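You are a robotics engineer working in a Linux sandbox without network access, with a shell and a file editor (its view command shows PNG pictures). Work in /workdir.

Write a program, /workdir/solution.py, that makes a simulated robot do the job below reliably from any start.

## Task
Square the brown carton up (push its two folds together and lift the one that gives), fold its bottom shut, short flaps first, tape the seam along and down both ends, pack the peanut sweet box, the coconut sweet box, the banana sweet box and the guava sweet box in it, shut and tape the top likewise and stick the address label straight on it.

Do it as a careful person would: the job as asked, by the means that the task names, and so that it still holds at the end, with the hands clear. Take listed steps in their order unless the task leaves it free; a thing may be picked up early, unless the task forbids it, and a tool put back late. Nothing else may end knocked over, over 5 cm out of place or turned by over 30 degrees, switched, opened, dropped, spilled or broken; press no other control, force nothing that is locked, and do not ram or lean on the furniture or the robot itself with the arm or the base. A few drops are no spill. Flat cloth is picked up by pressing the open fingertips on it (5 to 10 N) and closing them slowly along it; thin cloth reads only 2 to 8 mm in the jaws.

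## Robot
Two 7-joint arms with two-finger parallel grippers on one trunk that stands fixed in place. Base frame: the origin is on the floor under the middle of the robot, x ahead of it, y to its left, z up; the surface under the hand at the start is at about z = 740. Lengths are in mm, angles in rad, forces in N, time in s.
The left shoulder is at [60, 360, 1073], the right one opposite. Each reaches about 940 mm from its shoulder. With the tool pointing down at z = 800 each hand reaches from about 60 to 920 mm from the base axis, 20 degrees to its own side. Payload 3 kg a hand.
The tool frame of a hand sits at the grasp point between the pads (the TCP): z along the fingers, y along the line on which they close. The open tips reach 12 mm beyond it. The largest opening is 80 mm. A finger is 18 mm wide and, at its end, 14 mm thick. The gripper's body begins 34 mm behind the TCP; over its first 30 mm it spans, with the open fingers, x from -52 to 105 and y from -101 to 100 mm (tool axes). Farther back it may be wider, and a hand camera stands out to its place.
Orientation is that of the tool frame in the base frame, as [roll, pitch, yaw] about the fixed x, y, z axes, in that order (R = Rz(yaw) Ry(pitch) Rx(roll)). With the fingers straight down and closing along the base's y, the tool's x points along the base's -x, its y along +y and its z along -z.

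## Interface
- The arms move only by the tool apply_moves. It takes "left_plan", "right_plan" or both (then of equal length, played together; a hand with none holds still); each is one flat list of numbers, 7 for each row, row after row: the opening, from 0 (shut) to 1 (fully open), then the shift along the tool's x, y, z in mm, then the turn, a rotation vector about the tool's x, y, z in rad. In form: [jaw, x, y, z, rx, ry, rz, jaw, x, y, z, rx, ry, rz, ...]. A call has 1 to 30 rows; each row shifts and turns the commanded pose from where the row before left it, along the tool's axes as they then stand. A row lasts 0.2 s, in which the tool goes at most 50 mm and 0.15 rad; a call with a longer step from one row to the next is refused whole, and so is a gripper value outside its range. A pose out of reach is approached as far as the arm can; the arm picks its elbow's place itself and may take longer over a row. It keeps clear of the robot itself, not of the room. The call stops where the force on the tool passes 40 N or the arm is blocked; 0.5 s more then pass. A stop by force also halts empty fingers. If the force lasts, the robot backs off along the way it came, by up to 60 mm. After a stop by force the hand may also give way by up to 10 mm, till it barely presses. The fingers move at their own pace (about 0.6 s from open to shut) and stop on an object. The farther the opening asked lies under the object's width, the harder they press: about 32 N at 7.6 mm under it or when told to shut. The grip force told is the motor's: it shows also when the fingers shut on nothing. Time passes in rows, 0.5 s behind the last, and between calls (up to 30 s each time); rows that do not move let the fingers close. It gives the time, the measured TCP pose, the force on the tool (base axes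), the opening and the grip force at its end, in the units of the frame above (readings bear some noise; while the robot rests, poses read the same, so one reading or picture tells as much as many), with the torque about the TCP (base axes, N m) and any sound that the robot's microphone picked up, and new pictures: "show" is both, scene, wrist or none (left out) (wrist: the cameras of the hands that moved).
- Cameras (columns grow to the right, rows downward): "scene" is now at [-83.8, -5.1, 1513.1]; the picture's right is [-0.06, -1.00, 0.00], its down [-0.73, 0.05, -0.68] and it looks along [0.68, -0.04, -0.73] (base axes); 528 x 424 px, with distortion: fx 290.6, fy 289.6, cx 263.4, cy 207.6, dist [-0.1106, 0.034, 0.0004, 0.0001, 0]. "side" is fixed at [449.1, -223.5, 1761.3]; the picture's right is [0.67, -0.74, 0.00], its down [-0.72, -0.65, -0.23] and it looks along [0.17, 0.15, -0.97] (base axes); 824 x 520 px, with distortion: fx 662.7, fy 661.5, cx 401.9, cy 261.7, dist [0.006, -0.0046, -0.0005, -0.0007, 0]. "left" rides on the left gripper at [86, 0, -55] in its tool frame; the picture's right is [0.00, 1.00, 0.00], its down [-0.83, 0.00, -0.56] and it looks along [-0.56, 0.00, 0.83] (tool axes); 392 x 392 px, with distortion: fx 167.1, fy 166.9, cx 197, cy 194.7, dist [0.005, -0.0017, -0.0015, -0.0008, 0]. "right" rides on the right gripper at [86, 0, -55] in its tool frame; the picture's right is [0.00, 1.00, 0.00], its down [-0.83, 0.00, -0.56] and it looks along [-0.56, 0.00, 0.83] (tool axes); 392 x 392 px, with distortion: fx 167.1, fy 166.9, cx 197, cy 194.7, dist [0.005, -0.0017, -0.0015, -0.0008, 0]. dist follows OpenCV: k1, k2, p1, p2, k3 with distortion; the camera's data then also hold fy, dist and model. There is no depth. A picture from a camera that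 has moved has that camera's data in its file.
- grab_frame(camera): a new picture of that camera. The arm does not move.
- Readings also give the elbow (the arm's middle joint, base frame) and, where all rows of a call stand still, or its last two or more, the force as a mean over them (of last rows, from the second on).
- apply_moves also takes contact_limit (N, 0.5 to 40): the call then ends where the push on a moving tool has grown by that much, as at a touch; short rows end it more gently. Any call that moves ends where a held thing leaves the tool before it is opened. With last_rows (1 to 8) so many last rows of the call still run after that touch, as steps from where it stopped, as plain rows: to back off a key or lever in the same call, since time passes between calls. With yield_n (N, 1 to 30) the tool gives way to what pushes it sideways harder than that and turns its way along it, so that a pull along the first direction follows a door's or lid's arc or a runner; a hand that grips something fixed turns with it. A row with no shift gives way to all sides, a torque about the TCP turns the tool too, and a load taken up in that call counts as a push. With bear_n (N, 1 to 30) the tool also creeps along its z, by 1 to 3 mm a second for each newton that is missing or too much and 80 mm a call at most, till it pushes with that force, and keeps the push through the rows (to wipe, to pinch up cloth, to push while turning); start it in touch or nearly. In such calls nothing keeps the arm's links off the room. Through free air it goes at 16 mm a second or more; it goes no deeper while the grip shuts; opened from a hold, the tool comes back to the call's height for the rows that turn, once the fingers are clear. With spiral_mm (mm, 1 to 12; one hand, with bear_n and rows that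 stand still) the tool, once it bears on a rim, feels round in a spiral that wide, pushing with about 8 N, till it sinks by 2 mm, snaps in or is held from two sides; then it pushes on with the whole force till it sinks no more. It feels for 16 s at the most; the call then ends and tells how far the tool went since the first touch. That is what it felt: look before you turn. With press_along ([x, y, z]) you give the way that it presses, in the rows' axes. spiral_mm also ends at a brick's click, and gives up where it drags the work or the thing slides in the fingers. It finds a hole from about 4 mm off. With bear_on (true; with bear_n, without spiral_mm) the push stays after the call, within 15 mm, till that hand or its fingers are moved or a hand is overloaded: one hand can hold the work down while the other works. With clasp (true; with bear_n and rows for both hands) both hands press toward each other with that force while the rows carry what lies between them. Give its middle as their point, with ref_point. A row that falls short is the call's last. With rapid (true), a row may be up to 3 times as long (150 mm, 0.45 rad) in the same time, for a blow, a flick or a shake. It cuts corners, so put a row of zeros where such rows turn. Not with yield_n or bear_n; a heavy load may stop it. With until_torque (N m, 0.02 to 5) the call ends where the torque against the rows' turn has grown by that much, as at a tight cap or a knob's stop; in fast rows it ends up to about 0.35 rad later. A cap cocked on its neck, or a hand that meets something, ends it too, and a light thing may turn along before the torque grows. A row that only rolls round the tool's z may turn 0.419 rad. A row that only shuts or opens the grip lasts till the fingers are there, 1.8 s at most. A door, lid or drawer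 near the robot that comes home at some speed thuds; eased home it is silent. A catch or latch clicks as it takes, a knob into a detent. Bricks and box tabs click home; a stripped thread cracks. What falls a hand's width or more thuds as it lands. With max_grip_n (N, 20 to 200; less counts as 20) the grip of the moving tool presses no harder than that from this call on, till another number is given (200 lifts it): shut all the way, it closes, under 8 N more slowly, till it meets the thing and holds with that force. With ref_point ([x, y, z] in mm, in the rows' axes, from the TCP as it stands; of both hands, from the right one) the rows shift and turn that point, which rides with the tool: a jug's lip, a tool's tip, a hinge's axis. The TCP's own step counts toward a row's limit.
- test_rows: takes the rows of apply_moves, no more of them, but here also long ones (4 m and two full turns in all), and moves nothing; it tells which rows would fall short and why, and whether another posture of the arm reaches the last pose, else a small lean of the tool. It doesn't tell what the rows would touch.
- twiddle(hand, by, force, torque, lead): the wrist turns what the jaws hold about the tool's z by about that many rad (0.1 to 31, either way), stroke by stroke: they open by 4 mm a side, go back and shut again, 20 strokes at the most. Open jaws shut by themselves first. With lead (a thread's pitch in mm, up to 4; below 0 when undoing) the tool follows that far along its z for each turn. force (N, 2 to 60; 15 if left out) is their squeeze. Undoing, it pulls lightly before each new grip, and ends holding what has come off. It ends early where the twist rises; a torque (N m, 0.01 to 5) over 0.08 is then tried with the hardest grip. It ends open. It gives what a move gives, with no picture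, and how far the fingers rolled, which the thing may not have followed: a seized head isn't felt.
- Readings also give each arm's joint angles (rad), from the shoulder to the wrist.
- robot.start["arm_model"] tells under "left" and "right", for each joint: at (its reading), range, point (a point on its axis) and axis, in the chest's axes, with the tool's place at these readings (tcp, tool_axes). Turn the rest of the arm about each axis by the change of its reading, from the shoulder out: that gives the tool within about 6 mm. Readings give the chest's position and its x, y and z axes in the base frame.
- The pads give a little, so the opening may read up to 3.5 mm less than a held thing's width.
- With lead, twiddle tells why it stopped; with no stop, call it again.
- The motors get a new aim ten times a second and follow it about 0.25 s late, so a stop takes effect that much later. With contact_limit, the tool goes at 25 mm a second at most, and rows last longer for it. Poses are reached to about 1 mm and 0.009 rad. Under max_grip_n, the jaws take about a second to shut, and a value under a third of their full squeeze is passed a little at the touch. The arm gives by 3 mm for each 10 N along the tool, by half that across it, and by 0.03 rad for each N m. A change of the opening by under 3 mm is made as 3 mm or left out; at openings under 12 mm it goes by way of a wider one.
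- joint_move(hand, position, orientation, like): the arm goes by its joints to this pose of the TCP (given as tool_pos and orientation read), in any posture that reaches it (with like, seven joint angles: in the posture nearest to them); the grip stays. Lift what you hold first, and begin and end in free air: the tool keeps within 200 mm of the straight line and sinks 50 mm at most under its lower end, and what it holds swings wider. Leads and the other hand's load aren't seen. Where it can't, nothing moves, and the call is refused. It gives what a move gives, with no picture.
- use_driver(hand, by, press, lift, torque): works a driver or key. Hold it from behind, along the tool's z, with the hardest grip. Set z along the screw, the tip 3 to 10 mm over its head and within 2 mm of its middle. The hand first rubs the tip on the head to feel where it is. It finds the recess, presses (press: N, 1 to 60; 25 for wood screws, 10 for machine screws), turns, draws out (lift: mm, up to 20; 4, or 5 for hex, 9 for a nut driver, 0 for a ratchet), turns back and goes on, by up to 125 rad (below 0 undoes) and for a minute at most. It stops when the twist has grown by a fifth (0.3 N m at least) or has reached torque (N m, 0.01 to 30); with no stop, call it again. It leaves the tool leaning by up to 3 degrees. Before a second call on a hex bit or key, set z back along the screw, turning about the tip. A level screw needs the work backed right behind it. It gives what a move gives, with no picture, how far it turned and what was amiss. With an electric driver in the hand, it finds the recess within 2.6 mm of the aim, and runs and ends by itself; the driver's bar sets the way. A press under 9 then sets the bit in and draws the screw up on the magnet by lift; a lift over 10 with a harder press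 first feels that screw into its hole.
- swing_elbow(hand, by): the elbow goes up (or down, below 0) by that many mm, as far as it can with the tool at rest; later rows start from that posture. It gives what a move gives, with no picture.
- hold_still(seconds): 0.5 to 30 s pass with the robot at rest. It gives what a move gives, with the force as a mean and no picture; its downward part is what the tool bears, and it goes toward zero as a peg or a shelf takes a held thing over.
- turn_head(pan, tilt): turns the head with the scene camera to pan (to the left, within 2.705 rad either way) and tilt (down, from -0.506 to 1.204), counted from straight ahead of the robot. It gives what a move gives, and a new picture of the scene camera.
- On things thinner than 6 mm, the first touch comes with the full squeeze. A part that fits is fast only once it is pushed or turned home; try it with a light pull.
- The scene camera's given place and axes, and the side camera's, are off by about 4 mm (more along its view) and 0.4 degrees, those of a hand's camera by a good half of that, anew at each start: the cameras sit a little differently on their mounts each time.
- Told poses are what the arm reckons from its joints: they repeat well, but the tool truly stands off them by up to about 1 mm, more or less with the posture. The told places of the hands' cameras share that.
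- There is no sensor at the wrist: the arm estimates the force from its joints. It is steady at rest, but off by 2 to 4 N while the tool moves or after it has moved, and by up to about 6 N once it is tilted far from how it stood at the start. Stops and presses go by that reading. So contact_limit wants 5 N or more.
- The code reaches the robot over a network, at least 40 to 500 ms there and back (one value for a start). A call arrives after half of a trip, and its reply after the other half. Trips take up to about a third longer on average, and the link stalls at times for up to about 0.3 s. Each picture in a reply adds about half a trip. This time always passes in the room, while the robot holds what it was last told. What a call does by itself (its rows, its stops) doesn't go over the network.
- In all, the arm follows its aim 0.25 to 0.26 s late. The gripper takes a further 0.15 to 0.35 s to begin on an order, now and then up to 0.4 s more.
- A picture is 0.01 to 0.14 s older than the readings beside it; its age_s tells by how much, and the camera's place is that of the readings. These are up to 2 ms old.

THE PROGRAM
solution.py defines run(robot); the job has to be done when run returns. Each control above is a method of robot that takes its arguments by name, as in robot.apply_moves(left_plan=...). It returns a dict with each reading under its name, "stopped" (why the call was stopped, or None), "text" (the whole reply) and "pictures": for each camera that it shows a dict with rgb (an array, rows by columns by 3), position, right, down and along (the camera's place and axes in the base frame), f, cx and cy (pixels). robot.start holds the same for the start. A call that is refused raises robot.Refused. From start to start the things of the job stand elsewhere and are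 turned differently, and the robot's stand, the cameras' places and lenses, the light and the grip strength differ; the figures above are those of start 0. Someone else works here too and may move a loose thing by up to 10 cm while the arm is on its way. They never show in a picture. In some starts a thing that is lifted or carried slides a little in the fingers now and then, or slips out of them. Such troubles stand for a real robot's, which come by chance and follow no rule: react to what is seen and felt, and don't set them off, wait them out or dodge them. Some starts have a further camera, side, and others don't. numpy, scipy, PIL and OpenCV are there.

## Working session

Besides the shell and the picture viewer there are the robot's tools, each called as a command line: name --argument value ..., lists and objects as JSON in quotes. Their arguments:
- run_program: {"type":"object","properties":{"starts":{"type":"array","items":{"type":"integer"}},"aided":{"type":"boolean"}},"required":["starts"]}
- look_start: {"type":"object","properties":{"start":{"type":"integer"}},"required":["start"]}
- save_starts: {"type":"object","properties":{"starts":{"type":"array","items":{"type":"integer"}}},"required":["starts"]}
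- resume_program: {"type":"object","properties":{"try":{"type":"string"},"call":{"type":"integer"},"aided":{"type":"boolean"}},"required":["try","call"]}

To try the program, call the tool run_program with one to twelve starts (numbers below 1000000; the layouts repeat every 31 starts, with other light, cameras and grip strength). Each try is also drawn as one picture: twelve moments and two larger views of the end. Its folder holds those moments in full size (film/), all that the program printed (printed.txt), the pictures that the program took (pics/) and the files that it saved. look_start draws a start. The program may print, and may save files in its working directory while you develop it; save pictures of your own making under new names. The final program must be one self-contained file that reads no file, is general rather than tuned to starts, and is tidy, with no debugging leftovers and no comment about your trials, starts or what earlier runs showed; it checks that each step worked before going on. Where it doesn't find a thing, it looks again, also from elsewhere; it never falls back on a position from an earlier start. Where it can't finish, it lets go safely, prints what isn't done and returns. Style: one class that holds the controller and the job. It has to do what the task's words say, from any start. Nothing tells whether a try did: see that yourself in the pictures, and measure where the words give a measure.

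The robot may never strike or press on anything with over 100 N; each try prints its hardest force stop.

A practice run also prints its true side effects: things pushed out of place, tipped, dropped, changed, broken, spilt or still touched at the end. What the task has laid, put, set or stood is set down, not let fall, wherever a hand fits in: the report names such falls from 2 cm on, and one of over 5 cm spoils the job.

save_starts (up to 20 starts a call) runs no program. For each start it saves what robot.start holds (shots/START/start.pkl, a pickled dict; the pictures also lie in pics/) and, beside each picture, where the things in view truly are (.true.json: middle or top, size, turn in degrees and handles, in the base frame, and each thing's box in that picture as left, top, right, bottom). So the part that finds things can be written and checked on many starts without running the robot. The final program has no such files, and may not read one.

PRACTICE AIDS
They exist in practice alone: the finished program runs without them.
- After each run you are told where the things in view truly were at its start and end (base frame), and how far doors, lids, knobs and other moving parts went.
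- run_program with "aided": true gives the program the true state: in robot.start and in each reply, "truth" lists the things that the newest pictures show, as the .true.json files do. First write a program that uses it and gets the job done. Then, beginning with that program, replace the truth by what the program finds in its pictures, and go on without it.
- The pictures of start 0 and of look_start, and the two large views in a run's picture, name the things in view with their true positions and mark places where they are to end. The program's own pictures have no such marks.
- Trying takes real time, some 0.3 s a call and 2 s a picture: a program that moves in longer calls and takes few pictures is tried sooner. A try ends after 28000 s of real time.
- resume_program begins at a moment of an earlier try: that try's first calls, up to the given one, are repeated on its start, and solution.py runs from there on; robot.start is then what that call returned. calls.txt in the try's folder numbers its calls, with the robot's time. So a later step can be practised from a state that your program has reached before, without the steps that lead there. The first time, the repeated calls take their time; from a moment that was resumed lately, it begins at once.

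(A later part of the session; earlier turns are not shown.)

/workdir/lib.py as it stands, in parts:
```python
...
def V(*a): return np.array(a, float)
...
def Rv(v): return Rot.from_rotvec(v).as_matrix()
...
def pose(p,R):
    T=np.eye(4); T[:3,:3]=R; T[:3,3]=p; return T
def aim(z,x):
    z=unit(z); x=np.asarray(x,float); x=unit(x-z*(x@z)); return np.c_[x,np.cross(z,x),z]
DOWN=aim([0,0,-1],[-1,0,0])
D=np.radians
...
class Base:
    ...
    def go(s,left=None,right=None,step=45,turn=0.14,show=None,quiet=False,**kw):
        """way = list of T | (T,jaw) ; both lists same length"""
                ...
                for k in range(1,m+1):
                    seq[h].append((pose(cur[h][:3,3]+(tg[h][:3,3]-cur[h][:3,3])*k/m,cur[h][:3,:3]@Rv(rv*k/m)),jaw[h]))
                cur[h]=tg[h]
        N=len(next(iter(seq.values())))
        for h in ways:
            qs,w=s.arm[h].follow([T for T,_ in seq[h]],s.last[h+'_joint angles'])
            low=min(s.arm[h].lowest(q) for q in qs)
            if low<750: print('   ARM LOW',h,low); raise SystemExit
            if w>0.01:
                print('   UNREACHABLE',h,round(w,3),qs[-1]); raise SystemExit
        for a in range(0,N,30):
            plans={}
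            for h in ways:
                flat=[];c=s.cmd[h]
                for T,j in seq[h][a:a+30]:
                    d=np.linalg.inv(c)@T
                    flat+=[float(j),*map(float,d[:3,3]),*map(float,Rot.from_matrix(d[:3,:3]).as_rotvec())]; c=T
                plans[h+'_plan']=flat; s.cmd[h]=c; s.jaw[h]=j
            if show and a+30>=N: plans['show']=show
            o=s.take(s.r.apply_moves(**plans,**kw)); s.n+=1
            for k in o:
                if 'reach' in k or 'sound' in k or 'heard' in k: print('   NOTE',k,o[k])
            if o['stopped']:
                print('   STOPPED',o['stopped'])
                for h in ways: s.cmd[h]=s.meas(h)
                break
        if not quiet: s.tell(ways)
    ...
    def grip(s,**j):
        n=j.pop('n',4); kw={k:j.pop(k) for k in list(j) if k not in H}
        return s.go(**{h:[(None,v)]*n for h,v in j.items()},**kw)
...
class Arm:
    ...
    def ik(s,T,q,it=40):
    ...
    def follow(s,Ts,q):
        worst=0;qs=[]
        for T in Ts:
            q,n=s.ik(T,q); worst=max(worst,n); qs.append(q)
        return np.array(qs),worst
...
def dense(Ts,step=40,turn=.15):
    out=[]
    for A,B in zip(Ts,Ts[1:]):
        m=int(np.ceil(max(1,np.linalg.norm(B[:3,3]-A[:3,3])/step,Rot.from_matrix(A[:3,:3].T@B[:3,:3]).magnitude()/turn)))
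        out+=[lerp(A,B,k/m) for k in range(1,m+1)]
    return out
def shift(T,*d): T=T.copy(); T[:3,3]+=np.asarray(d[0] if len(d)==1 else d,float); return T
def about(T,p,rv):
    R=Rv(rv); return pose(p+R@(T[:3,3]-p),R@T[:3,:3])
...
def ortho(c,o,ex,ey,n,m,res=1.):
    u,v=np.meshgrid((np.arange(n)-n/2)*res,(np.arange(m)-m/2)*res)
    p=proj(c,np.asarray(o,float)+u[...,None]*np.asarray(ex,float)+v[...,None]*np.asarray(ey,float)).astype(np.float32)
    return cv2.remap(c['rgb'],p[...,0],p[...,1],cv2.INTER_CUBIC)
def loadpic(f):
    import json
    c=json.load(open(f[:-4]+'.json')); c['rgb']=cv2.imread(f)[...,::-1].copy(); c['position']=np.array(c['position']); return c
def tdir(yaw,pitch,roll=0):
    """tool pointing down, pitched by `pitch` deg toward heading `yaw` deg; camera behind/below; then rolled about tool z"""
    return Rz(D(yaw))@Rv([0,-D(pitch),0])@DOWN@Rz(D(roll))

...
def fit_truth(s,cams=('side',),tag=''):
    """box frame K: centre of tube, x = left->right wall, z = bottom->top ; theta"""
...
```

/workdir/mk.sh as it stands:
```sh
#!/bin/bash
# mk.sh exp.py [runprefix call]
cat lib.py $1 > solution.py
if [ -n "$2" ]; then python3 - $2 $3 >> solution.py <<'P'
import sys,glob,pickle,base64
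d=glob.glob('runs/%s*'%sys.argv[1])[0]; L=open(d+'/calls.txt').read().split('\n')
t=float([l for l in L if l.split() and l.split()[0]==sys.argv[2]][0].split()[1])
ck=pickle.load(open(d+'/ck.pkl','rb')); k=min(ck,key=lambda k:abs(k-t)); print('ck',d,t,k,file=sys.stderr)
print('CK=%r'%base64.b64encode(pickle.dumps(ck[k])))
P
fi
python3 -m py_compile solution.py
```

resume_program --try "035_start22" --call 39 --aided true

```text
start 22: the program ran to its end; ended at 131 s after 26 calls; force stops 1, the hardest at 42 N; side effects: none; picture: runs/037_start22/film.png
truly, at the start (base frame, mm): brown carton middle [556.0, -105.0, 742.0], turned -90.0 degrees; peanut sweet box middle [448.0, 73.0, 759.0], turned -55.0 degrees; brown carton inside top [512.0, -105.0, 818.0], turned -90.0 degrees; coconut sweet box middle [478.0, 246.0, 757.0], turned -126.0 degrees; banana sweet box middle [556.0, 143.0, 755.0], turned -169.0 degrees; guava sweet box middle [770.0, 1.0, 758.0], turned 15.0 degrees; address label middle [713.0, 110.0, 815.0], turned -90.0 degrees; brown carton back top flap middle [644.0, -256.0, 751.0], turned to 0.0 degrees (shut 90.0, open 0.0); brown carton back wall middle [555.0, -255.0, 751.0], turned to 178.0 degrees (shut 90.0, open 0.0); label feeder middle [746.0, 110.0, 777.0], turned -90.0 degrees; brown carton back bottom flap middle [466.0, -255.0, 751.0], turned to 0.0 degrees (shut 90.0, open 0.0); brown carton front top flap middle [645.0, -106.0, 742.0], turned to 0.0 degrees (shut 90.0, open 0.0); brown carton left top flap middle [641.0, -76.0, 748.0], turned to 0.0 degrees (shut 90.0, open 0.0); brown carton left wall middle [556.0, -75.0, 748.0], turned to 2.0 degrees (shut 90.0, open 0.0); brown carton front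 bottom flap middle [467.0, -105.0, 742.0], turned to 0.0 degrees (shut 90.0, open 0.0); red tape gun middle [614.0, -566.0, 769.0], turned 10.0 degrees
truly, at the end (base frame, mm): brown carton middle [556.0, -188.0, 742.0], turned -91.0 degrees; peanut sweet box middle [448.0, 73.0, 759.0], turned -55.0 degrees; coconut sweet box middle [478.0, 246.0, 757.0], turned -126.0 degrees; banana sweet box middle [556.0, 143.0, 755.0], turned -169.0 degrees; guava sweet box middle [770.0, 1.0, 758.0], turned 15.0 degrees; address label middle [713.0, 110.0, 815.0], turned -90.0 degrees; brown carton right wall middle [554.0, -293.0, 819.0], turned to 90.8 degrees (shut 90.0, open 0.0); brown carton right bottom flap middle [469.0, -292.0, 819.0], turned to 0.0 degrees (shut 90.0, open 0.0); brown carton right top flap middle [639.0, -295.0, 819.0], turned to 0.0 degrees (shut 90.0, open 0.0); brown carton back wall middle [556.0, -185.0, 895.0], turned to 89.2 degrees (shut 90.0, open 0.0); brown carton back bottom flap middle [467.0, -184.0, 895.0], turned to 0.2 degrees (shut 90.0, open 0.0); brown carton back top flap middle [645.0, -187.0, 895.0], turned to 0.0 degrees (shut 90.0, open 0.0); brown carton front bottom flap middle [467.0, -186.0, 742.0], turned to 0.3 degrees (shut 90.0, open 0.0); brown carton front top flap middle [645.0, -189.0, 742.0], turned to 0.1 degrees (shut 90.0, open 0.0); brown carton left wall middle [558.0, -80.0, 819.0], turned to 90.8 degrees (shut 90.0, open 0.0); brown carton left bottom flap middle [473.0, -78.0, 819.0], turned to -0.0 degrees (shut 90.0, open 0.0)
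truly, parts that move: brown carton back top flap turns from 90 (shut) to 0 (open) degrees: 0 at the start, 0 to 0 on the way, 0 at the end; brown carton back wall turns from 90 (shut) to 0 (open) degrees: 178 at the start, 88.5 to 178 on the way, 89.2 at the end; brown carton back bottom flap turns from 90 (shut) to 0 (open) degrees: 0 at the start, 0 to 0.2 on the way, 0.2 at the end; brown carton front top flap turns from 90 (shut) to 0 (open) degrees: 0 at the start, 0 to 0.1 on the way, 0.1 at the end; brown carton left top flap turns from 90 (shut) to 0 (open) degrees: 0 at the start, 0 to 0 on the way, 0 at the end; brown carton left wall turns from 90 (shut) to 0 (open) degrees: 2 at the start, 2 to 91.5 on the way, 90.8 at the end; brown carton front bottom flap turns from 90 (shut) to 0 (open) degrees: 0 at the start, 0 to 0.3 on the way, 0.3 at the end; brown carton right wall turns from 90 (shut) to 0 (open) degrees: 89.3 at the start, 89.3 to 91.5 on the way, 90.8 at the end
 == start c=[ 554. -232.  819.] x=[-0.01 -1.   -0.  ] z=[ 1.   -0.01 -0.  ] th=89.3 kB=0 kt=0 fB=0 ft=0 rB=0 rt=0 Fl [ 3.5 -1.6 -2.6] Fr [-0.5 -0.7 -2.7]
   STOPPED stopped in row 6 (right hand): the force on the tool passed its limit at 42 N (the readings are from after the stop); the commanded pose is now the measured one
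 == touch c=[ 554. -232.  819.] x=[-0.01 -1.   -0.  ] z=[ 1.   -0.01 -0.  ] th=89.3 kB=0 kt=0 fB=0 ft=0 rB=0 rt=0 Fl [ 3.4 -0.6 -2.3] Fr [-1.7 -8.5 15.4]
 == (0, 5) c=[ 555. -224.  819.] x=[-0.01 -1.    0.  ] z=[ 1.   -0.01  0.  ] th=90.4 kB=0 kt=0 fB=0 ft=0 rB=0 rt=0 Fl [ 3.1 -0.6 -2.3] Fr [ -5.3 -10.8  15.8]
 == touch c=[ 555. -222.  819.] x=[-0.01 -1.   -0.  ] z=[ 1.   -0.01 -0.  ] th=90.8 kB=0 kt=0 fB=0 ft=0 lB=-0 rB=0 rt=0 Fl [ 3.2 -1.  -2.2] Fr [-1.  -4.1  4. ]
 == (5, -5) c=[ 553. -211.  819.] x=[-0.02 -1.    0.  ] z=[ 1.   -0.02  0.  ] th=91.5 kB=0 kt=0 fB=0 ft=0 lB=-0 rB=0 rt=0 Fl [ 3.1 -0.8 -2.2] Fr [-1.  -1.5  1.1]
 == touch c=[ 554. -208.  819.] x=[-0.02 -1.   -0.  ] z=[ 1.   -0.02 -0.  ] th=90.8 kB=0 kt=0 fB=0 ft=0 lB=-0 rB=0 rt=0 Fl [ 3.5 -0.7 -2.5] Fr [-0.3  0.  -0.3]
 == (15, 5) c=[ 556. -199.  819.] x=[-0.01 -1.    0.  ] z=[ 1.   -0.01 -0.  ] th=91.3 kB=0 kt=0 fB=0 ft=0 lB=-0 rB=0 rt=0 Fl [ 3.4 -0.8 -2.4] Fr [-0.4 -0.6 -1.6]
 == touch c=[ 556. -196.  819.] x=[-0.02 -1.    0.  ] z=[ 1.   -0.02 -0.  ] th=91.2 kB=0 kt=0 fB=0 ft=0 lB=-0 rB=0 rt=0 Fl [ 3.8 -1.1 -2.4] Fr [-1.5 -0.3 -1.1]
 == (30, -5) c=[ 556. -186.  819.] x=[-0.02 -1.    0.  ] z=[ 1.   -0.02 -0.  ] th=90.8 kB=0 kt=0 fB=0 ft=0 lB=-0 rB=0 rt=0 Fl [ 3.4 -0.9 -2.3] Fr [-1.3 -1.1 -1.5]
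```

```bash
cd /workdir
cat > exp/e30.py <<'E'

def run(robot):
    s=Base(robot); q=dict(quiet=True)
    K,th=fit_truth(s,tag='start'); c=K[:3,3]; ex=K[:3,0]; ez=K[:3,2]
    tip=lambda p,R:pose(p-R@V(0,0,12),R)
    L=tip(c+V(25,70,78.5),tdir(-90,20))
    s.go(left=[(shift(L,0,0,60),.25),shift(L,0,0,8)],**q)
    s.go(left=shift(L,0,0,-3),step=3,**q); fit_truth(s,tag='hold')
    h=c-51*ez+V(0,-50,77)
    P=lambda a:tip(h-60*np.cos(D(a))*ez+V(0,0,2-60*np.sin(D(a))),tdir(90,15))
    s.go(right=[(shift(P(0),0,0,60),0),shift(P(0),0,0,6)],**q)
    for a in(3,8,15,25):
        o=s.go(right=P(a),step=2,contact_limit=8,**q); fit_truth(s,cams=('side','scene'),tag=a)
        if o['stopped']: break
    s.go(right=shift(P(0),0,0,40),**q); fit_truth(s,cams=('side','scene'),tag='free')
E
./mk.sh exp/e30.py 035 36 && python3 dry.py 22
```

```text
ck runs/035_start22 95.4 95.3
```

resume_program --try "035_start22" --call 36 --aided true

```text
start 22: the program ran to its end; ended at 112 s after 20 calls; force stops 0; side effects: parcel back is still touched; picture: runs/038_start22/film.png
truly, at the start (base frame, mm): brown carton middle [556.0, -105.0, 742.0], turned -90.0 degrees; peanut sweet box middle [448.0, 73.0, 759.0], turned -55.0 degrees; brown carton inside top [512.0, -105.0, 818.0], turned -90.0 degrees; coconut sweet box middle [478.0, 246.0, 757.0], turned -126.0 degrees; banana sweet box middle [556.0, 143.0, 755.0], turned -169.0 degrees; guava sweet box middle [770.0, 1.0, 758.0], turned 15.0 degrees; address label middle [713.0, 110.0, 815.0], turned -90.0 degrees; brown carton back top flap middle [644.0, -256.0, 751.0], turned to 0.0 degrees (shut 90.0, open 0.0); brown carton back wall middle [555.0, -255.0, 751.0], turned to 178.0 degrees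 (shut 90.0, open 0.0); label feeder middle [746.0, 110.0, 777.0], turned -90.0 degrees; brown carton back bottom flap middle [466.0, -255.0, 751.0], turned to 0.0 degrees (shut 90.0, open 0.0); brown carton front top flap middle [645.0, -106.0, 742.0], turned to 0.0 degrees (shut 90.0, open 0.0); brown carton left top flap middle [641.0, -76.0, 748.0], turned to 0.0 degrees (shut 90.0, open 0.0); brown carton left wall middle [556.0, -75.0, 748.0], turned to 2.0 degrees (shut 90.0, open 0.0); brown carton front bottom flap middle [467.0, -105.0, 742.0], turned to 0.0 degrees (shut 90.0, open 0.0); red tape gun middle [614.0, -566.0, 769.0], turned 10.0 degrees
truly, at the end (base frame, mm): brown carton middle [555.0, -231.0, 742.0], turned -90.0 degrees; peanut sweet box middle [448.0, 73.0, 759.0], turned -55.0 degrees; coconut sweet box middle [478.0, 246.0, 757.0], turned -126.0 degrees; banana sweet box middle [556.0, 143.0, 755.0], turned -169.0 degrees; guava sweet box middle [770.0, 1.0, 758.0], turned 15.0 degrees; address label middle [713.0, 110.0, 815.0], turned -90.0 degrees; brown carton back wall middle [555.0, -234.0, 895.0], turned to 91.4 degrees (shut 90.0, open 0.0); brown carton back bottom flap middle [467.0, -233.0, 888.0], turned to 11.3 degrees (shut 90.0, open 0.0); brown carton back top flap middle [644.0, -235.0, 895.0], turned to 0.0 degrees (shut 90.0, open 0.0); brown carton left wall middle [556.0, -126.0, 819.0], turned to 88.7 degrees (shut 90.0, open 0.0); brown carton left top flap middle [641.0, -126.0, 819.0], turned to 0.0 degrees (shut 90.0, open 0.0); brown carton right bottom flap middle [469.0, -339.0, 818.0], turned to 0.0 degrees (shut 90.0, open 0.0); brown carton left bottom flap middle [471.0, -125.0, 819.0], turned to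 -0.0 degrees (shut 90.0, open 0.0); brown carton right wall middle [554.0, -339.0, 819.0], turned to 88.7 degrees (shut 90.0, open 0.0); brown carton front top flap middle [644.0, -232.0, 742.0], turned to 0.1 degrees (shut 90.0, open 0.0); brown carton right top flap middle [639.0, -340.0, 818.0], turned to 0.0 degrees (shut 90.0, open 0.0)
truly, parts that move: brown carton back top flap turns from 90 (shut) to 0 (open) degrees: 0 at the start, 0 to 0 on the way, 0 at the end; brown carton back wall turns from 90 (shut) to 0 (open) degrees: 178 at the start, 46.2 to 178 on the way, 91.4 at the end; brown carton back bottom flap turns from 90 (shut) to 0 (open) degrees: 0 at the start, 0 to 29.8 on the way, 11.3 at the end; brown carton front top flap turns from 90 (shut) to 0 (open) degrees: 0 at the start, 0 to 0.1 on the way, 0.1 at the end; brown carton left top flap turns from 90 (shut) to 0 (open) degrees: 0 at the start, 0 to 0 on the way, 0 at the end; brown carton left wall turns from 90 (shut) to 0 (open) degrees: 2 at the start, 2 to 133.8 on the way, 88.7 at the end; brown carton front bottom flap turns from 90 (shut) to 0 (open) degrees: 0 at the start, 0 to 0.3 on the way, 0.3 at the end; brown carton right wall turns from 90 (shut) to 0 (open) degrees: 84.7 at the start, 84.6 to 133.8 on the way, 88.7 at the end
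 == start c=[ 554. -232.  819.] x=[-0.01 -1.   -0.  ] z=[ 1.   -0.01 -0.  ] th=89.3 kB=0 kt=0 fB=0 lB=-0 rB=0 rt=0 Fl [-0.3  0.3 -0.7] Fr [ 0.5  0.7 -0.1]
 == hold c=[ 554. -232.  819.] x=[-0.01 -1.   -0.  ] z=[ 1.   -0.01 -0.  ] th=88.6 kB=0 kt=0 ft=0 lB=-0 lt=0 rB=0 rt=0 Fl [-0.6  0.1 13. ] Fr [ 0.4  0.2 -0.4]
 == 3 c=[ 554. -232.  819.] x=[-0.01 -1.   -0.  ] z=[ 1.   -0.01  0.  ] th=88.6 kB=5 kt=0 fB=0 ft=0 lB=-0 lt=0 rB=0 Fl [-0.2 -0.7 12.7] Fr [0.9 0.7 3. ]
 == 8 c=[ 554. -232.  819.] x=[-0.01 -1.   -0.  ] z=[ 1.   -0.01  0.  ] th=88.5 kB=10 kt=0 fB=0 ft=0 lB=-0 lt=0 rB=0 Fl [-0.3 -2.  12.5] Fr [-0.5  1.4  4.2]
 == 15 c=[ 554. -232.  819.] x=[-0.01 -1.   -0.  ] z=[ 1.   -0.01  0.  ] th=88.5 kB=18 kt=0 fB=0 ft=0 lB=-0 lt=0 rB=0 Fl [ 0.3 -1.7 11.8] Fr [-0.7  2.2  6.9]
 == 25 c=[ 554. -232.  819.] x=[-0.01 -1.   -0.  ] z=[ 1.   -0.01  0.  ] th=88.6 kB=30 kt=0 fB=0 ft=0 lB=-0 lt=0 rB=0 Fl [ 0.7 -1.3 11.9] Fr [-1.2  1.2  6.8]
 == free c=[ 555. -233.  819.] x=[-0.01 -1.   -0.  ] z=[ 1.   -0.01 -0.  ] th=88.7 kB=11 kt=0 ft=0 lB=-0 lt=0 rB=0 rt=0 Fl [ 0.2 -1.1 12.4] Fr [-0.5 -0.1 -2.1]
```

```bash
cd /workdir
cat > /tmp/k1.py <<'E'
import sys; sys.path.insert(0,'/workdir')
from lib import *
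st=pickle.load(open('/workdir/shots/22/start.pkl','rb'))
arm={h:Arm(st['arm_model'][h],st) for h in H}
ready={'left':pose([480,150,1020],tdir(-30,0)),'right':pose([480,-400,1020],tdir(30,0))}
q0={h:arm[h].ik(ready[h],st[h+'_joint angles'],200)[0] for h in H}
def grasp(hinge,pitch,psi,cam,off):
    f=V(np.cos(D(pitch)),0,-np.sin(D(pitch))); e=V(0,1,0)
    z=np.cos(D(psi))*f+np.sin(D(psi))*e
    x=cam*(-np.sin(D(psi))*f+np.cos(D(psi))*e)
    return pose(hinge-62*f+e*off,aim(z,x))
for h in H:
  for cam in(1,-1):
    for psi in(-30,-15,0,15,30):
        line=f'{h:5} cam={cam:2} psi={psi:3} '
        for pitch in(20,35,50,65):
            for cx in(480,550,620):
                c=V(cx,-230,819); G=grasp(c+V(-51,0,76),pitch,psi,cam,0)
                B=G@pose([0,0,-50],np.eye(3))
                E=shift(about(G,c,[0,D(90-19 if pitch>19 else 90),0]),0,0,48)
                Ts=dense([ready[h],shift(B,0,0,60),B,G,E])
                qs,w=arm[h].follow(Ts,q0[h]); line+='o' if w<.01 else '.'
            line+=' '
        print(line)
E
python3 /tmp/k1.py
```

```text
left  cam= 1 psi=-30 ooo oo. o.. ... 
left  cam= 1 psi=-15 oo. o.. ... ... 
left  cam= 1 psi=  0 o.. ... ... ... 
left  cam= 1 psi= 15 ... ... ... ... 
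left  cam= 1 psi= 30 ... ... ... ... 
left  cam=-1 psi=-30 .oo ... ... ... 
left  cam=-1 psi=-15 ... ... ... ... 
left  cam=-1 psi=  0 ... ... ... ... 
left  cam=-1 psi= 15 ... ... ... ... 
left  cam=-1 psi= 30 ... ... ... ... 
right cam= 1 psi=-30 ... ..o .oo oo. 
right cam= 1 psi=-15 ... ... .oo oo. 
right cam= 1 psi=  0 ... ... .oo oo. 
right cam= 1 psi= 15 ... .o. .oo .o. 
right cam= 1 psi= 30 ..o .oo .oo .o. 
right cam=-1 psi=-30 .oo ooo ooo oo. 
right cam=-1 psi=-15 ... .oo .oo oo. 
right cam=-1 psi=  0 ... ... ..o .o. 
right cam=-1 psi= 15 ... ... ... .o. 
right cam=-1 psi= 30 ... ... ..o .o. 
```

```bash
cd /workdir && ls v; cat > /tmp/o1.py <<'E'
import sys,json,glob; sys.path.insert(0,'/workdir')
from lib import *
ims=[]
for n in range(31):
    c=loadpic(glob.glob(f'/workdir/shots/{n}/pics/*side.png')[0])
    im=ortho(c,V(700,-150,740),V(0,-1,0),V(-1,0,0),330,250,4.)[...,::-1].copy()
    for x in(400,600,800,1000):
        v=int(125-(x-700)/4); cv2.line(im,(0,v),(8,v),(0,255,255),1)
    for y in(-600,-400,-200,0,200,400):
        u=int(165-(y+150)/4); cv2.line(im,(u,242),(u,250),(0,255,255) if y else (0,0,255),1)
    cv2.putText(im,str(n),(12,16),0,.6,(0,255,255),2); ims.append(im)
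ims.append(ims[0]*0)
for k in range(2):
    cv2.imwrite(f'/workdir/v/lay{k}.png',np.vstack([np.hstack(ims[16*k+4*i:16*k+4*i+4]) for i in range(4)]))
E
python3 /tmp/o1.py
```

```text
a.png
b.png
```

View /workdir/v/lay0.png

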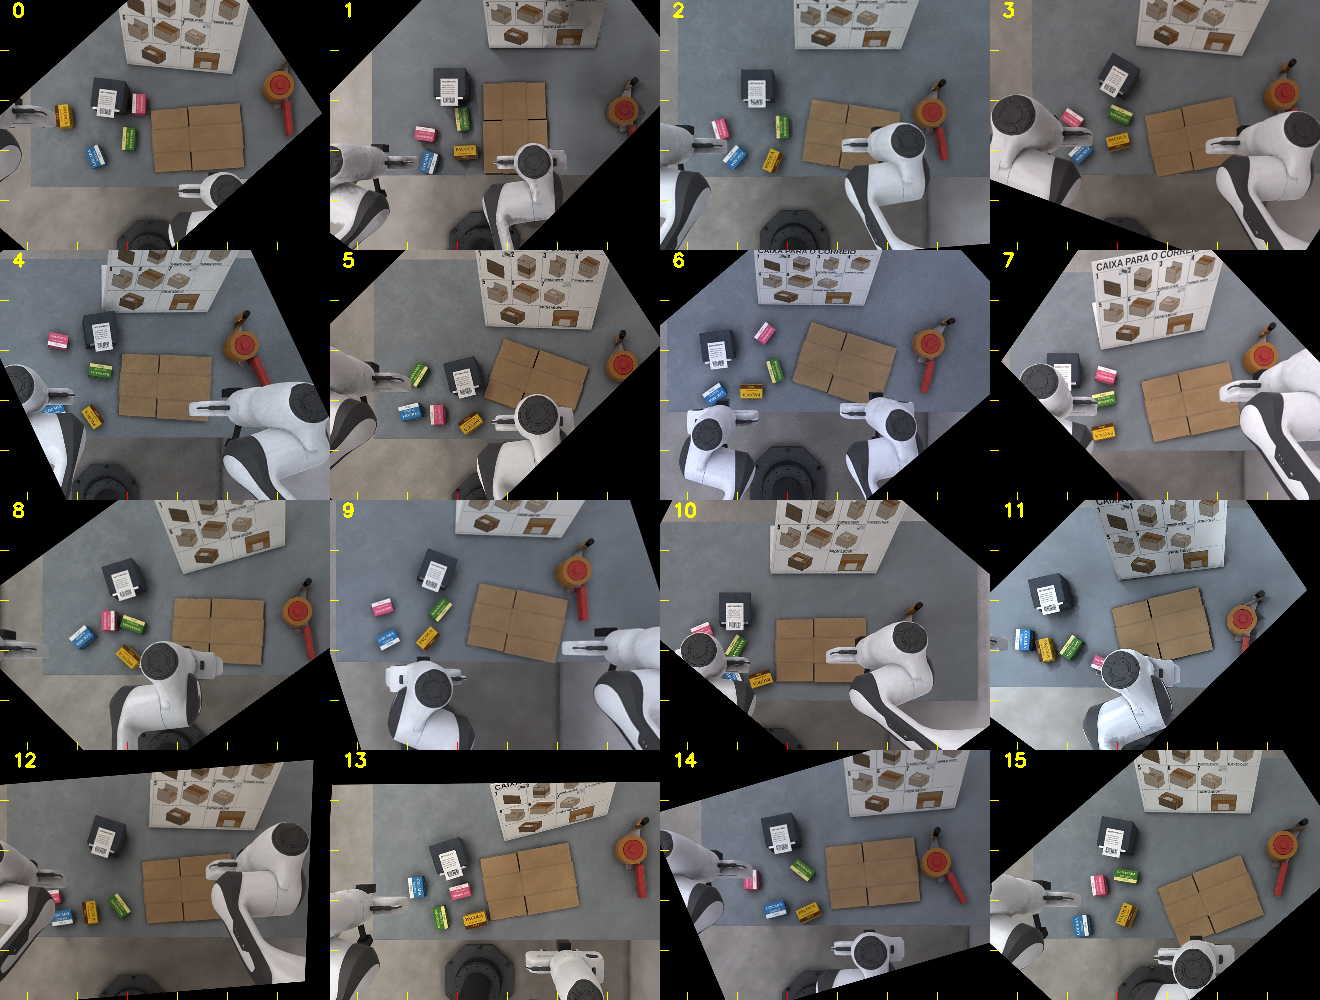

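View /workdir/v/lay1.png

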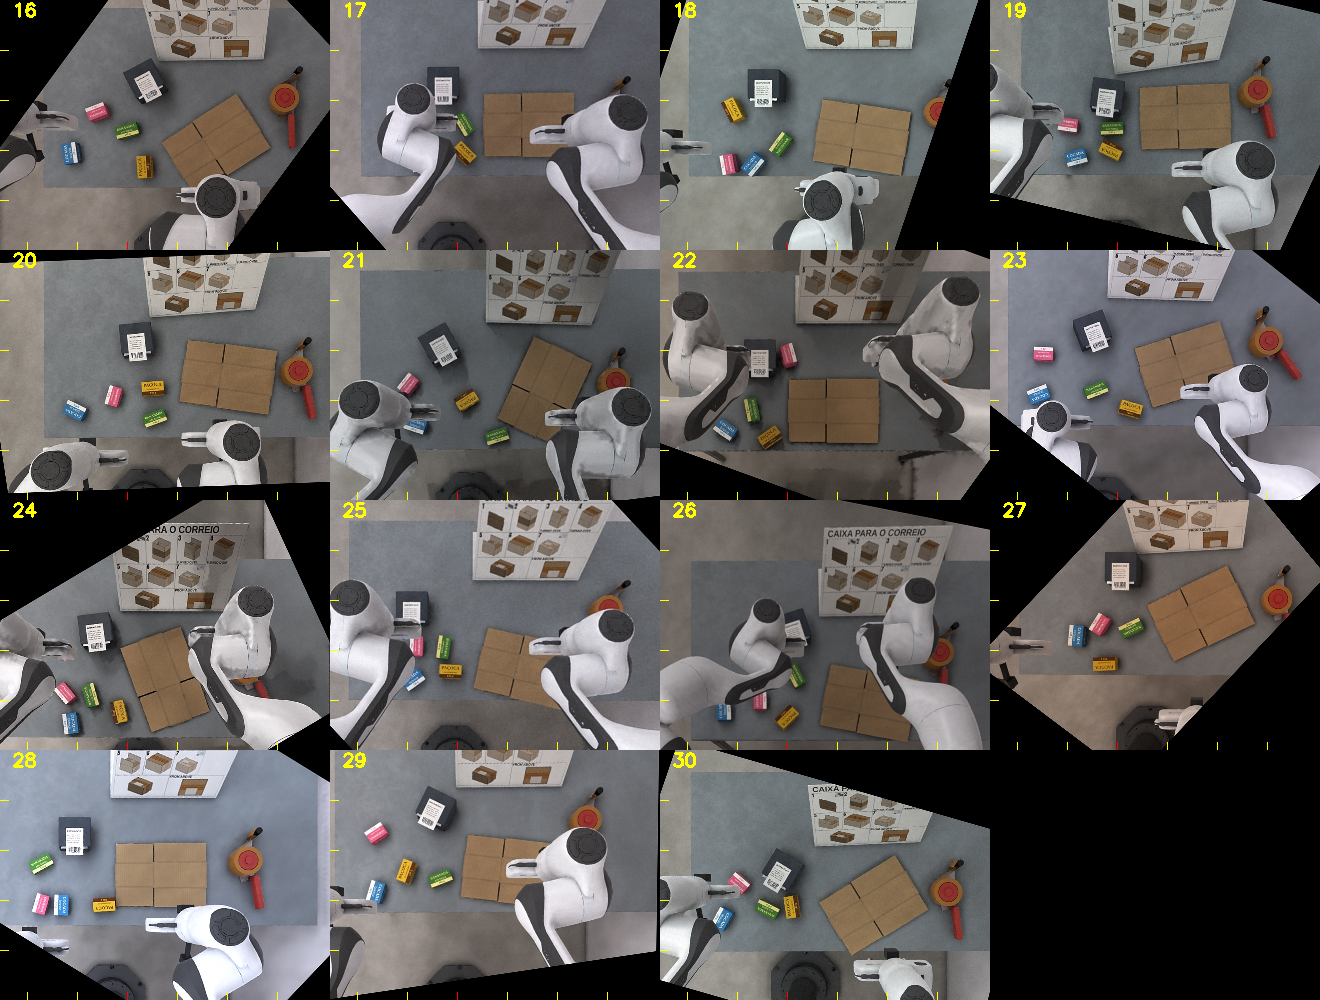

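```bash
cd /workdir && cat > exp/e31.py <<'E'

def run(robot):
    s=Base(robot); q=dict(quiet=True)
    K,th=fit_truth(s,tag='start'); c=K[:3,3]; ex=K[:3,0]; ez=K[:3,2]; up=V(0,0,1)
    pitch,psi=D(22),D(-25)
    f=np.cos(pitch)*ez-np.sin(pitch)*up; e=-ex
    G=pose(c-51*ez+76.5*up-66*f,aim(np.cos(psi)*f+np.sin(psi)*e,np.sin(psi)*f-np.cos(psi)*e))
    s.go(left=pose([480,250,1020],tdir(-30,0)),right=(shift(G,-45*ez+V(0,0,60)),1))
    s.go(right=[shift(G,-45*ez),G],step=20)
    s.grip(right=0); fit_truth(s,tag='pinched')
    lift=lambda t:np.interp(t,[0,15,45,70,90],[0,45,75,75,68])
    path=lambda t:shift(about(G,c,e*D(t)),0,0,lift(t))
    s.go(right=[path(t) for t in(5,10,15,30,45)],step=15,turn=.07); fit_truth(s,tag=45)
    s.go(right=[path(t) for t in(60,75,84)],step=15,turn=.07); K,th=fit_truth(s,tag=84)
E
./mk.sh exp/e31.py 035 36 && python3 dry.py 22
```

```text
  #1 t=0 l p=[ 480.  250. 1020.] err=[-0.  0.  0.] rot=0.0 F=[0. 0. 0.] gap=80.0 g=0.1 q=[-0.53 -0.38  0.77  2.5   0.33  0.95 -0.52]
  #1 t=0 r p=[ 396.7 -229.8  979.9] err=[0. 0. 0.] rot=0.0 F=[0. 0. 0.] gap=80.0 g=0.0 q=[-0.36 -0.98  1.19  3.02 -1.1   0.3   0.59]
  #2 t=0 r p=[ 441.7 -230.3  919.8] err=[-0.  0. -0.] rot=0.0 F=[0. 0. 0.] gap=80.0 g=0.0 q=[-0.81 -1.18  1.56  2.82 -1.33  0.02  1.02]
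  #3 t=0 r p=[ 441.7 -230.3  919.8] err=[-0.  0. -0.] rot=0.0 F=[0. 0. 0.] gap=80.0 g=0.0 q=[-0.81 -1.16  1.56  2.82 -1.35  0.04  1.04]
  #4 t=0 r p=[ 546.2 -231.5 1044.5] err=[0. 0. 0.] rot=0.0 F=[0. 0. 0.] gap=80.0 g=0.0 q=[-0.34 -0.21  0.71  2.4  -0.6   0.8  -0.69]
  #5 t=0 r p=[ 642.9 -232.5 1010.8] err=[0. 0. 0.] rot=0.0 F=[0. 0. 0.] gap=80.0 g=0.0 q=[-0.21  0.54  0.68  1.57 -0.59  1.62 -1.04]ck runs/035_start22 95.4 95.3
```

```bash
cd /workdir && python3 - <<'E'
t=open('lib.py').read()
t=t.replace("""            if w>0.01:
                print('   UNREACHABLE',h,round(w,3),qs[-1]); raise SystemExit
""","""            if w>0.01: print('   MY IK FAILS',h,round(w,3),qs[-1])
""")
t=t.replace("""            if show and a+30>=N""","""            tx=s.r.test_rows(**plans).get('text','')
            if 'fall short' in tx: print('   UNREACHABLE',tx); raise SystemExit
            if show and a+30>=N""")
open('lib.py','w').write(t)
E
sed -i 's/(shift(G,-45\*ez+V(0,0,60)),1)/(shift(G,-28*ez+V(0,0,45)),1)/; s/\[shift(G,-45\*ez),G\]/[shift(G,-28*ez),G]/' exp/e31.py; ./mk.sh exp/e31.py 035 36 && python3 dry.py 22 | cut -c1-200 | head -3
```

```text
  #1 t=0 l p=[ 480.  250. 1020.] err=[-0.  0.  0.] rot=0.0 F=[0. 0. 0.] gap=80.0 g=0.1 q=[-0.53 -0.38  0.77  2.5   0.33  0.95 -0.52]
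  #1 t=0 r p=[ 413.7 -230.   964.9] err=[ 0. -0.  0.] rot=0.0 F=[0. 0. 0.] gap=80.0 g=0.0 q=[-0.54 -1.05  1.33  2.97 -1.12  0.17  0.67]
  #2 t=0 r p=[ 441.7 -230.3  919.8] err=[-0.  0. -0.] rot=0.0 F=[0. 0. 0.] gap=80.0 g=0.0 q=[-0.8  -1.23  1.57  2.85 -1.21 -0.02  0.94]ck runs/035_start22 95.4 95.3
```

resume_program --try "035_start22" --call 36 --aided true

```text
start 22: the program ran to its end; ended at 110 s after 14 calls; force stops 0; side effects: parcel back bottom is still touched; picture: runs/039_start22/film.png
truly, at the start (base frame, mm): brown carton middle [556.0, -105.0, 742.0], turned -90.0 degrees; peanut sweet box middle [448.0, 73.0, 759.0], turned -55.0 degrees; brown carton inside top [512.0, -105.0, 818.0], turned -90.0 degrees; coconut sweet box middle [478.0, 246.0, 757.0], turned -126.0 degrees; banana sweet box middle [556.0, 143.0, 755.0], turned -169.0 degrees; guava sweet box middle [770.0, 1.0, 758.0], turned 15.0 degrees; address label middle [713.0, 110.0, 815.0], turned -90.0 degrees; brown carton back top flap middle [644.0, -256.0, 751.0], turned to 0.0 degrees (shut 90.0, open 0.0); brown carton back wall middle [555.0, -255.0, 751.0], turned to 178.0 degrees (shut 90.0, open 0.0); label feeder middle [746.0, 110.0, 777.0], turned -90.0 degrees; brown carton back bottom flap middle [466.0, -255.0, 751.0], turned to 0.0 degrees (shut 90.0, open 0.0); brown carton front top flap middle [645.0, -106.0, 742.0], turned to 0.0 degrees (shut 90.0, open 0.0); brown carton left top flap middle [641.0, -76.0, 748.0], turned to 0.0 degrees (shut 90.0, open 0.0); brown carton left wall middle [556.0, -75.0, 748.0], turned to 2.0 degrees (shut 90.0, open 0.0); brown carton front bottom flap middle [467.0, -105.0, 742.0], turned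 to 0.0 degrees (shut 90.0, open 0.0); red tape gun middle [614.0, -566.0, 769.0], turned 10.0 degrees
truly, at the end (base frame, mm): brown carton middle [464.0, -222.0, 921.0], turned -90.0 degrees; peanut sweet box middle [448.0, 73.0, 759.0], turned -55.0 degrees; brown carton inside top [548.0, -222.0, 948.0], turned -90.0 degrees; coconut sweet box middle [478.0, 246.0, 757.0], turned -126.0 degrees; banana sweet box middle [556.0, 143.0, 755.0], turned -169.0 degrees; guava sweet box middle [770.0, 1.0, 758.0], turned 15.0 degrees; address label middle [713.0, 110.0, 815.0], turned -90.0 degrees; brown carton back bottom flap middle [634.0, -232.0, 975.0], turned to -3.0 degrees (shut 90.0, open 0.0); brown carton back wall middle [614.0, -233.0, 889.0], turned to 94.0 degrees (shut 90.0, open 0.0); brown carton right bottom flap middle [556.0, -334.0, 988.0], turned to 0.0 degrees (shut 90.0, open 0.0); brown carton left bottom flap middle [557.0, -120.0, 987.0], turned to -0.0 degrees (shut 90.0, open 0.0); brown carton front bottom flap middle [482.0, -222.0, 1008.0], turned to 0.3 degrees (shut 90.0, open 0.0); brown carton right wall middle [538.0, -334.0, 905.0], turned to 86.0 degrees (shut 90.0, open 0.0); brown carton left wall middle [539.0, -121.0, 904.0], turned to 86.0 degrees (shut 90.0, open 0.0); brown carton back top flap middle [595.0, -233.0, 802.0], turned to 0.1 degrees (shut 90.0, open 0.0); brown carton right top flap middle [520.0, -335.0, 822.0], turned to 0.0 degrees (shut 90.0, open 0.0)
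truly, parts that move: brown carton back top flap turns from 90 (shut) to 0 (open) degrees: 0 at the start, 0 to 0.1 on the way, 0.1 at the end; brown carton back wall turns from 90 (shut) to 0 (open) degrees: 178 at the start, 90.7 to 178 on the way, 94 at the end; brown carton back bottom flap turns from 90 (shut) to 0 (open) degrees: 0 at the start, -11.7 to 0.2 on the way, -3 at the end; brown carton front top flap turns from 90 (shut) to 0 (open) degrees: 0 at the start, 0 to 0 on the way, 0 at the end; brown carton left top flap turns from 90 (shut) to 0 (open) degrees: 0 at the start, 0 to 0 on the way, 0 at the end; brown carton left wall turns from 90 (shut) to 0 (open) degrees: 2 at the start, 2 to 89.3 on the way, 86 at the end; brown carton front bottom flap turns from 90 (shut) to 0 (open) degrees: 0 at the start, 0 to 0.3 on the way, 0.3 at the end; brown carton right bottom flap turns from 90 (shut) to 0 (open) degrees: 0 at the start, 0 to 0 on the way, 0 at the end
 == start c=[ 554. -232.  819.] x=[-0.01 -1.   -0.  ] z=[ 1.   -0.01 -0.  ] th=89.3 kB=0 kt=0 fB=0 lB=-0 rB=0 rt=0 Fl [-0.3  0.3 -0.7] Fr [ 0.5  0.7 -0.1]
  #2 t=99 l p=[ 480.6  249.5 1019. ] err=[ 0.6 -0.5 -1. ] rot=0.2 F=[ 0.6  0.1 -0.7] gap=19.9 g=0.0 q=[-0.51 -0.37  0.75  2.5   0.32  0.94 -0.51]
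  #2 t=99 r p=[ 413.4 -230.7  963.9] err=[-0.3 -0.7 -1. ] rot=0.2 F=[ 0.8  0.3 -1.3] gap=79.6 g=0.1 q=[ 0.02 -0.39  0.72  2.92 -1.62  0.86  0.88]
  #3 t=101 r p=[ 441.5 -230.7  918.9] err=[-0.2 -0.4 -0.9] rot=0.2 F=[ 0.1  0.5 -0.7] gap=79.6 g=0.0 q=[-0.08 -0.08  0.76  2.83 -1.81  1.04  1.03]
  #4 t=103 r p=[ 441.9 -230.9  920.6] err=[ 0.2 -0.6  0.8] rot=1.0 F=[-0.1 -0.1  2.5] gap=3.9 g=35.9 q=[-0.07 -0.08  0.76  2.83 -1.82  1.06  1.04]
 == pinched c=[ 559. -232.  822.] x=[-0.01 -1.    0.  ] z=[ 1.   -0.01 -0.06] th=89.2 kB=-12 kt=0 fB=0 lB=-0 lt=0 rB=0 rt=0 Fl [ 0.3  0.1 -0.9] Fr [-0.1 -0.1  2.5]
  #6 t=107 r p=[ 546.3 -231.2 1043.3] err=[ 0.1  0.3 -1.2] rot=0.1 F=[-0.8  1.4 -2. ] gap=2.7 g=35.7 q=[ 0.03 -0.16  0.36  2.39 -0.69  0.85 -0.62]
 == 45 c=[ 527. -227.  898.] x=[-0.01 -1.    0.01] z=[ 0.42 -0.01 -0.91] th=86.2 kB=-1 kt=0 fB=0 lB=-0 rB=0 rt=0 Fl [ 0.4 -0.2 -1.2] Fr [-0.8  1.4 -2. ]
  #8 t=110 r p=[ 642.4 -232.7 1010. ] err=[-0.5 -0.2 -0.8] rot=0.3 F=[-0.1  2.3 -1.5] gap=2.7 g=36.4 q=[ 0.06  0.46  0.33  1.59 -0.45  1.55 -1.14]
 == 84 c=[ 539. -227.  905.] x=[-0.   -1.    0.01] z=[-0.21 -0.01 -0.98] th=86.0 kB=-3 kt=0 fB=0 lB=-0 rB=0 rt=0 Fl [ 0.  -0.4 -1.3] Fr [-0.1  2.3 -1.5]
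```

```bash
cd /workdir
python3 - <<'E'
import json,glob
T={}
for n in (22,1,0,28):
  for f in glob.glob(f'shots/{n}/pics/*.true.json'):
    for t in json.load(open(f))['things']:
        if 'carton' in t['name'] and (n==22): T[t['name']]=t
for k,t in T.items(): print(t)
E
tail -16 runs/039_start22/calls.txt
```

```text
{'name': 'brown carton', 'centre': [556.0, -105.0, 742.0], 'size': [210.0, 101.0, 4.0], 'yaw': -90.0, 'tilt': 0, 'foot_top_z': [740.0, 743.0], 'box': [41, 69, 74, 140]}
{'name': 'brown carton inside', 'top': [512.0, -105.0, 818.0], 'size': [198.0, 138.0], 'yaw': -90.0}
{'name': 'brown carton back top flap', 'centre': [644.0, -256.0, 751.0], 'handles': [[674.0, -256.0, 751.0]], 'moves': 'turns', 'axis': [0.01, 1.0, 0.0], 'pivot': [606.0, -256.0, 751.0], 'now': 0.0, 'shut_open': [90.0, 0.0], 'box': [-5, 156, 10, 178]}
{'name': 'brown carton back wall', 'centre': [555.0, -255.0, 751.0], 'moves': 'turns', 'axis': [-1.0, 0.01, 0.0], 'pivot': [554.0, -360.0, 749.0], 'now': 178.0, 'shut_open': [90.0, 0.0]}
{'name': 'brown carton back bottom flap', 'centre': [466.0, -255.0, 751.0], 'handles': [[436.0, -288.0, 751.0]], 'moves': 'turns', 'axis': [-0.01, -1.0, 0.0], 'pivot': [505.0, -255.0, 751.0], 'now': 0.0, 'shut_open': [90.0, 0.0]}
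{'name': 'brown carton front top flap', 'centre': [645.0, -106.0, 742.0], 'handles': [[675.0, -106.0, 742.0]], 'moves': 'turns', 'axis': [-0.01, -1.0, 0.0], 'pivot': [607.0, -106.0, 742.0], 'now': 0.0, 'shut_open': [90.0, 0.0], 'box': [-5, 140, 87, 176]}
{'name': 'brown carton left top flap', 'centre': [641.0, -76.0, 748.0], 'handles': [[671.0, -76.0, 748.0]], 'moves': 'turns', 'axis': [0.01, 1.0, -0.03], 'pivot': [603.0, -76.0, 748.0], 'now': 0.0, 'shut_open': [90.0, 0.0], 'box': [-5, 137, 85, 176]}
{'name': 'brown carton left wall', 'centre': [556.0, -75.0, 748.0], 'moves': 'turns', 'axis': [-1.0, 0.01, 0.0], 'pivot': [556.0, -150.0, 749.0], 'now': 2.0, 'shut_open': [90.0, 0.0], 'box': [-5, 72, 72, 139]}
{'name': 'brown carton front bottom flap', 'centre': [467.0, -105.0, 742.0], 'handles': [[438.0, -71.0, 742.0]], 'moves': 'turns', 'axis': [0.01, 1.0, 0.0], 'pivot': [506.0, -105.0, 742.0], 'now': 0.0, 'shut_open': [90.0, 0.0], 'box': [-5, -7, 43, 69]}
35 95.3 s apply_moves
36 95.4 s grab_frame
37 95.6 s grab_frame
38 95.7 s test_rows
39 99.2 s apply_moves
40 99.2 s test_rows
41 100.8 s apply_moves
42 100.9 s test_rows
43 103.1 s apply_moves
44 103.2 s grab_frame
45 103.3 s test_rows
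46 106.7 s apply_moves
47 106.8 s grab_frame
48 107.0 s test_rows
49 109.7 s apply_moves
50 109.8 s grab_frame
```

```bash
cd /workdir && python3 - <<'E'
import cv2
im=cv2.imread('runs/030_start22/pics/046_side.png')
cv2.imwrite('v/a.png',cv2.resize(im[180:370,280:500],None,fx=4.5,fy=4.5,interpolation=cv2.INTER_CUBIC))
E
```

```text
(no output)
```

View /workdir/v/a.png

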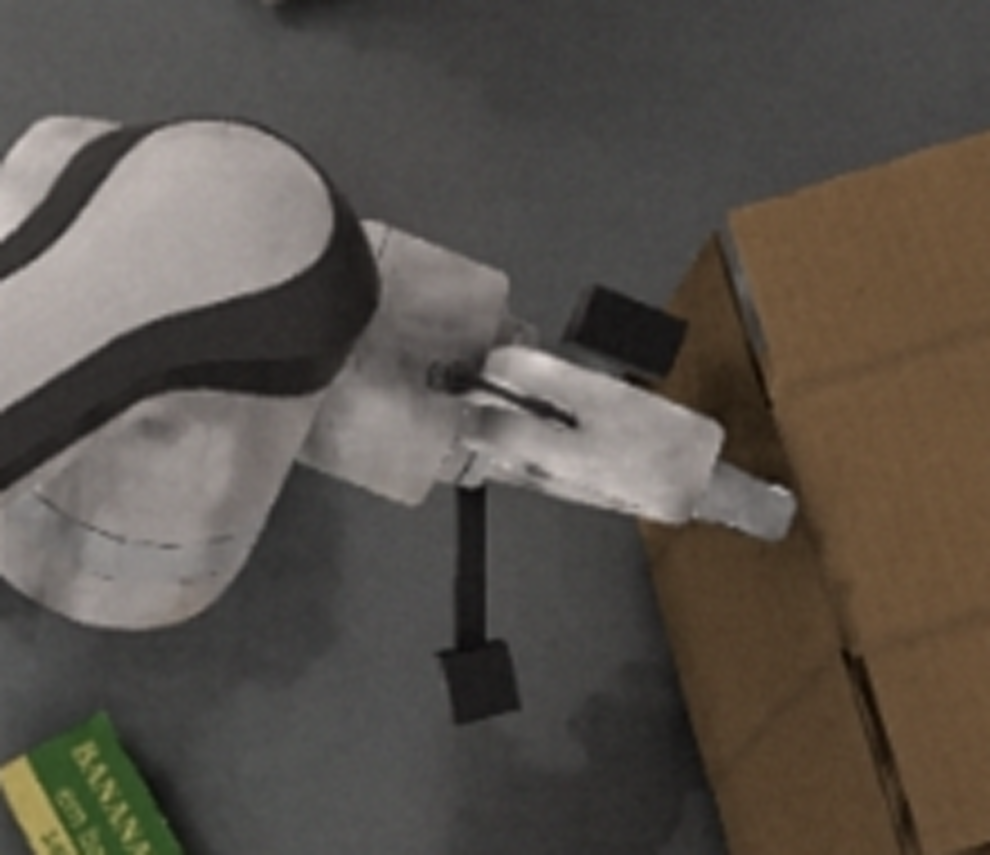

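```bash
cd /workdir && cat >> lib.py <<'E'

def touch(R,P,n,gap=0):
    """tool pose of orientation R whose fingertips just meet the plane through P with outward normal n (tips centred on P)"""
    pts=np.array([[x,y,12] for x in(-9,9) for y in(-13-gap/2,13+gap/2)])@R.T; d=pts@n
    return pose(P-pts[d<d.min()+1.5].mean(0),R)
def flap(hinge,inw,phi,r):
    """point on the outer face of a flap folded in by phi, r from the hinge; and the face's normal"""
    a=D(phi); up=V(0,0,1); n=np.sin(a)*up-np.cos(a)*inw
    return hinge+r*(np.cos(a)*up+np.sin(a)*inw)+1.75*n,n
E
cat > exp/e32.py <<'E'

def run(robot):
    s=Base(robot); q=dict(quiet=True); up=V(0,0,1); sg={'left':1,'right':-1}
    K,th=fit_truth(s,tag='start')
    if abs(K[2,2])<.9: K=pose([539,-227,905],aim([-.21,-.01,-.98],[0,-1,0]))
    K1=pose([560,-200,740+127+8],aim(-up,[0,-1,0]))
    s.go(right=K1@np.linalg.inv(K)@s.cmd['right'],step=10,turn=.06,**q); fit_truth(s,tag='upright')
    s.go(right=shift(s.cmd['right'],0,0,-8),step=3,**q); fit_truth(s,tag='down')
    s.grip(right=.5,**q); s.go(right=s.cmd['right']@pose([0,0,-60],np.eye(3)),**q); K,th=fit_truth(s,cams=('side','scene'),tag='free')
    if abs(K[2,2])<.9: K=shift(K1,0,0,-8)
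    c=K[:3,3]; el=-K[:3,0]
    def T(h,phi,back=0):
        P,n=flap(c+sg[h]*106.75*el+47*up+V(-12,0,0),-sg[h]*el,phi,np.interp(phi,[0,55,80],[62,55,35]))
        return touch(Rv([-sg[h]*D(35),0,0])@DOWN,P+back*n,n)
    s.go(**{h:[(shift(T(h,0,40),0,0,60),0),T(h,0,20),T(h,0,5)] for h in H})
    for phis in((0,5,10),(15,20,30),(40,50,60),(70,80,90)):
        s.go(**{h:[T(h,p) for p in phis] for h in H},step=4,**q); fit_truth(s,cams=('side','scene'),tag=phis[-1])
    s.go(**{h:[T(h,p) for p in(80,70,60,50)]+[shift(T(h,50),0,0,60)] for h in H},step=10,**q); fit_truth(s,cams=('side','scene'),tag='free')
E
./mk.sh exp/e32.py 039 50 && python3 dry.py 22 | cut -c1-200
```

```text
  #5 t=0 l p=[ 527.   -96.4 1015.9] err=[-0. -0.  0.] rot=0.0 F=[0. 0. 0.] gap=80.0 g=0.1 q=[-0.16  0.37  0.93  2.06  0.38  0.48  0.37]
  #5 t=0 r p=[ 526.4 -358.5 1017.3] err=[ 0.  0. -0.] rot=0.0 F=[0. 0. 0.] gap=80.0 g=0.0 q=[-0.3  -0.1   0.11  2.36  0.68  1.13 -0.58]ck runs/039_start22 109.8 109.7
```

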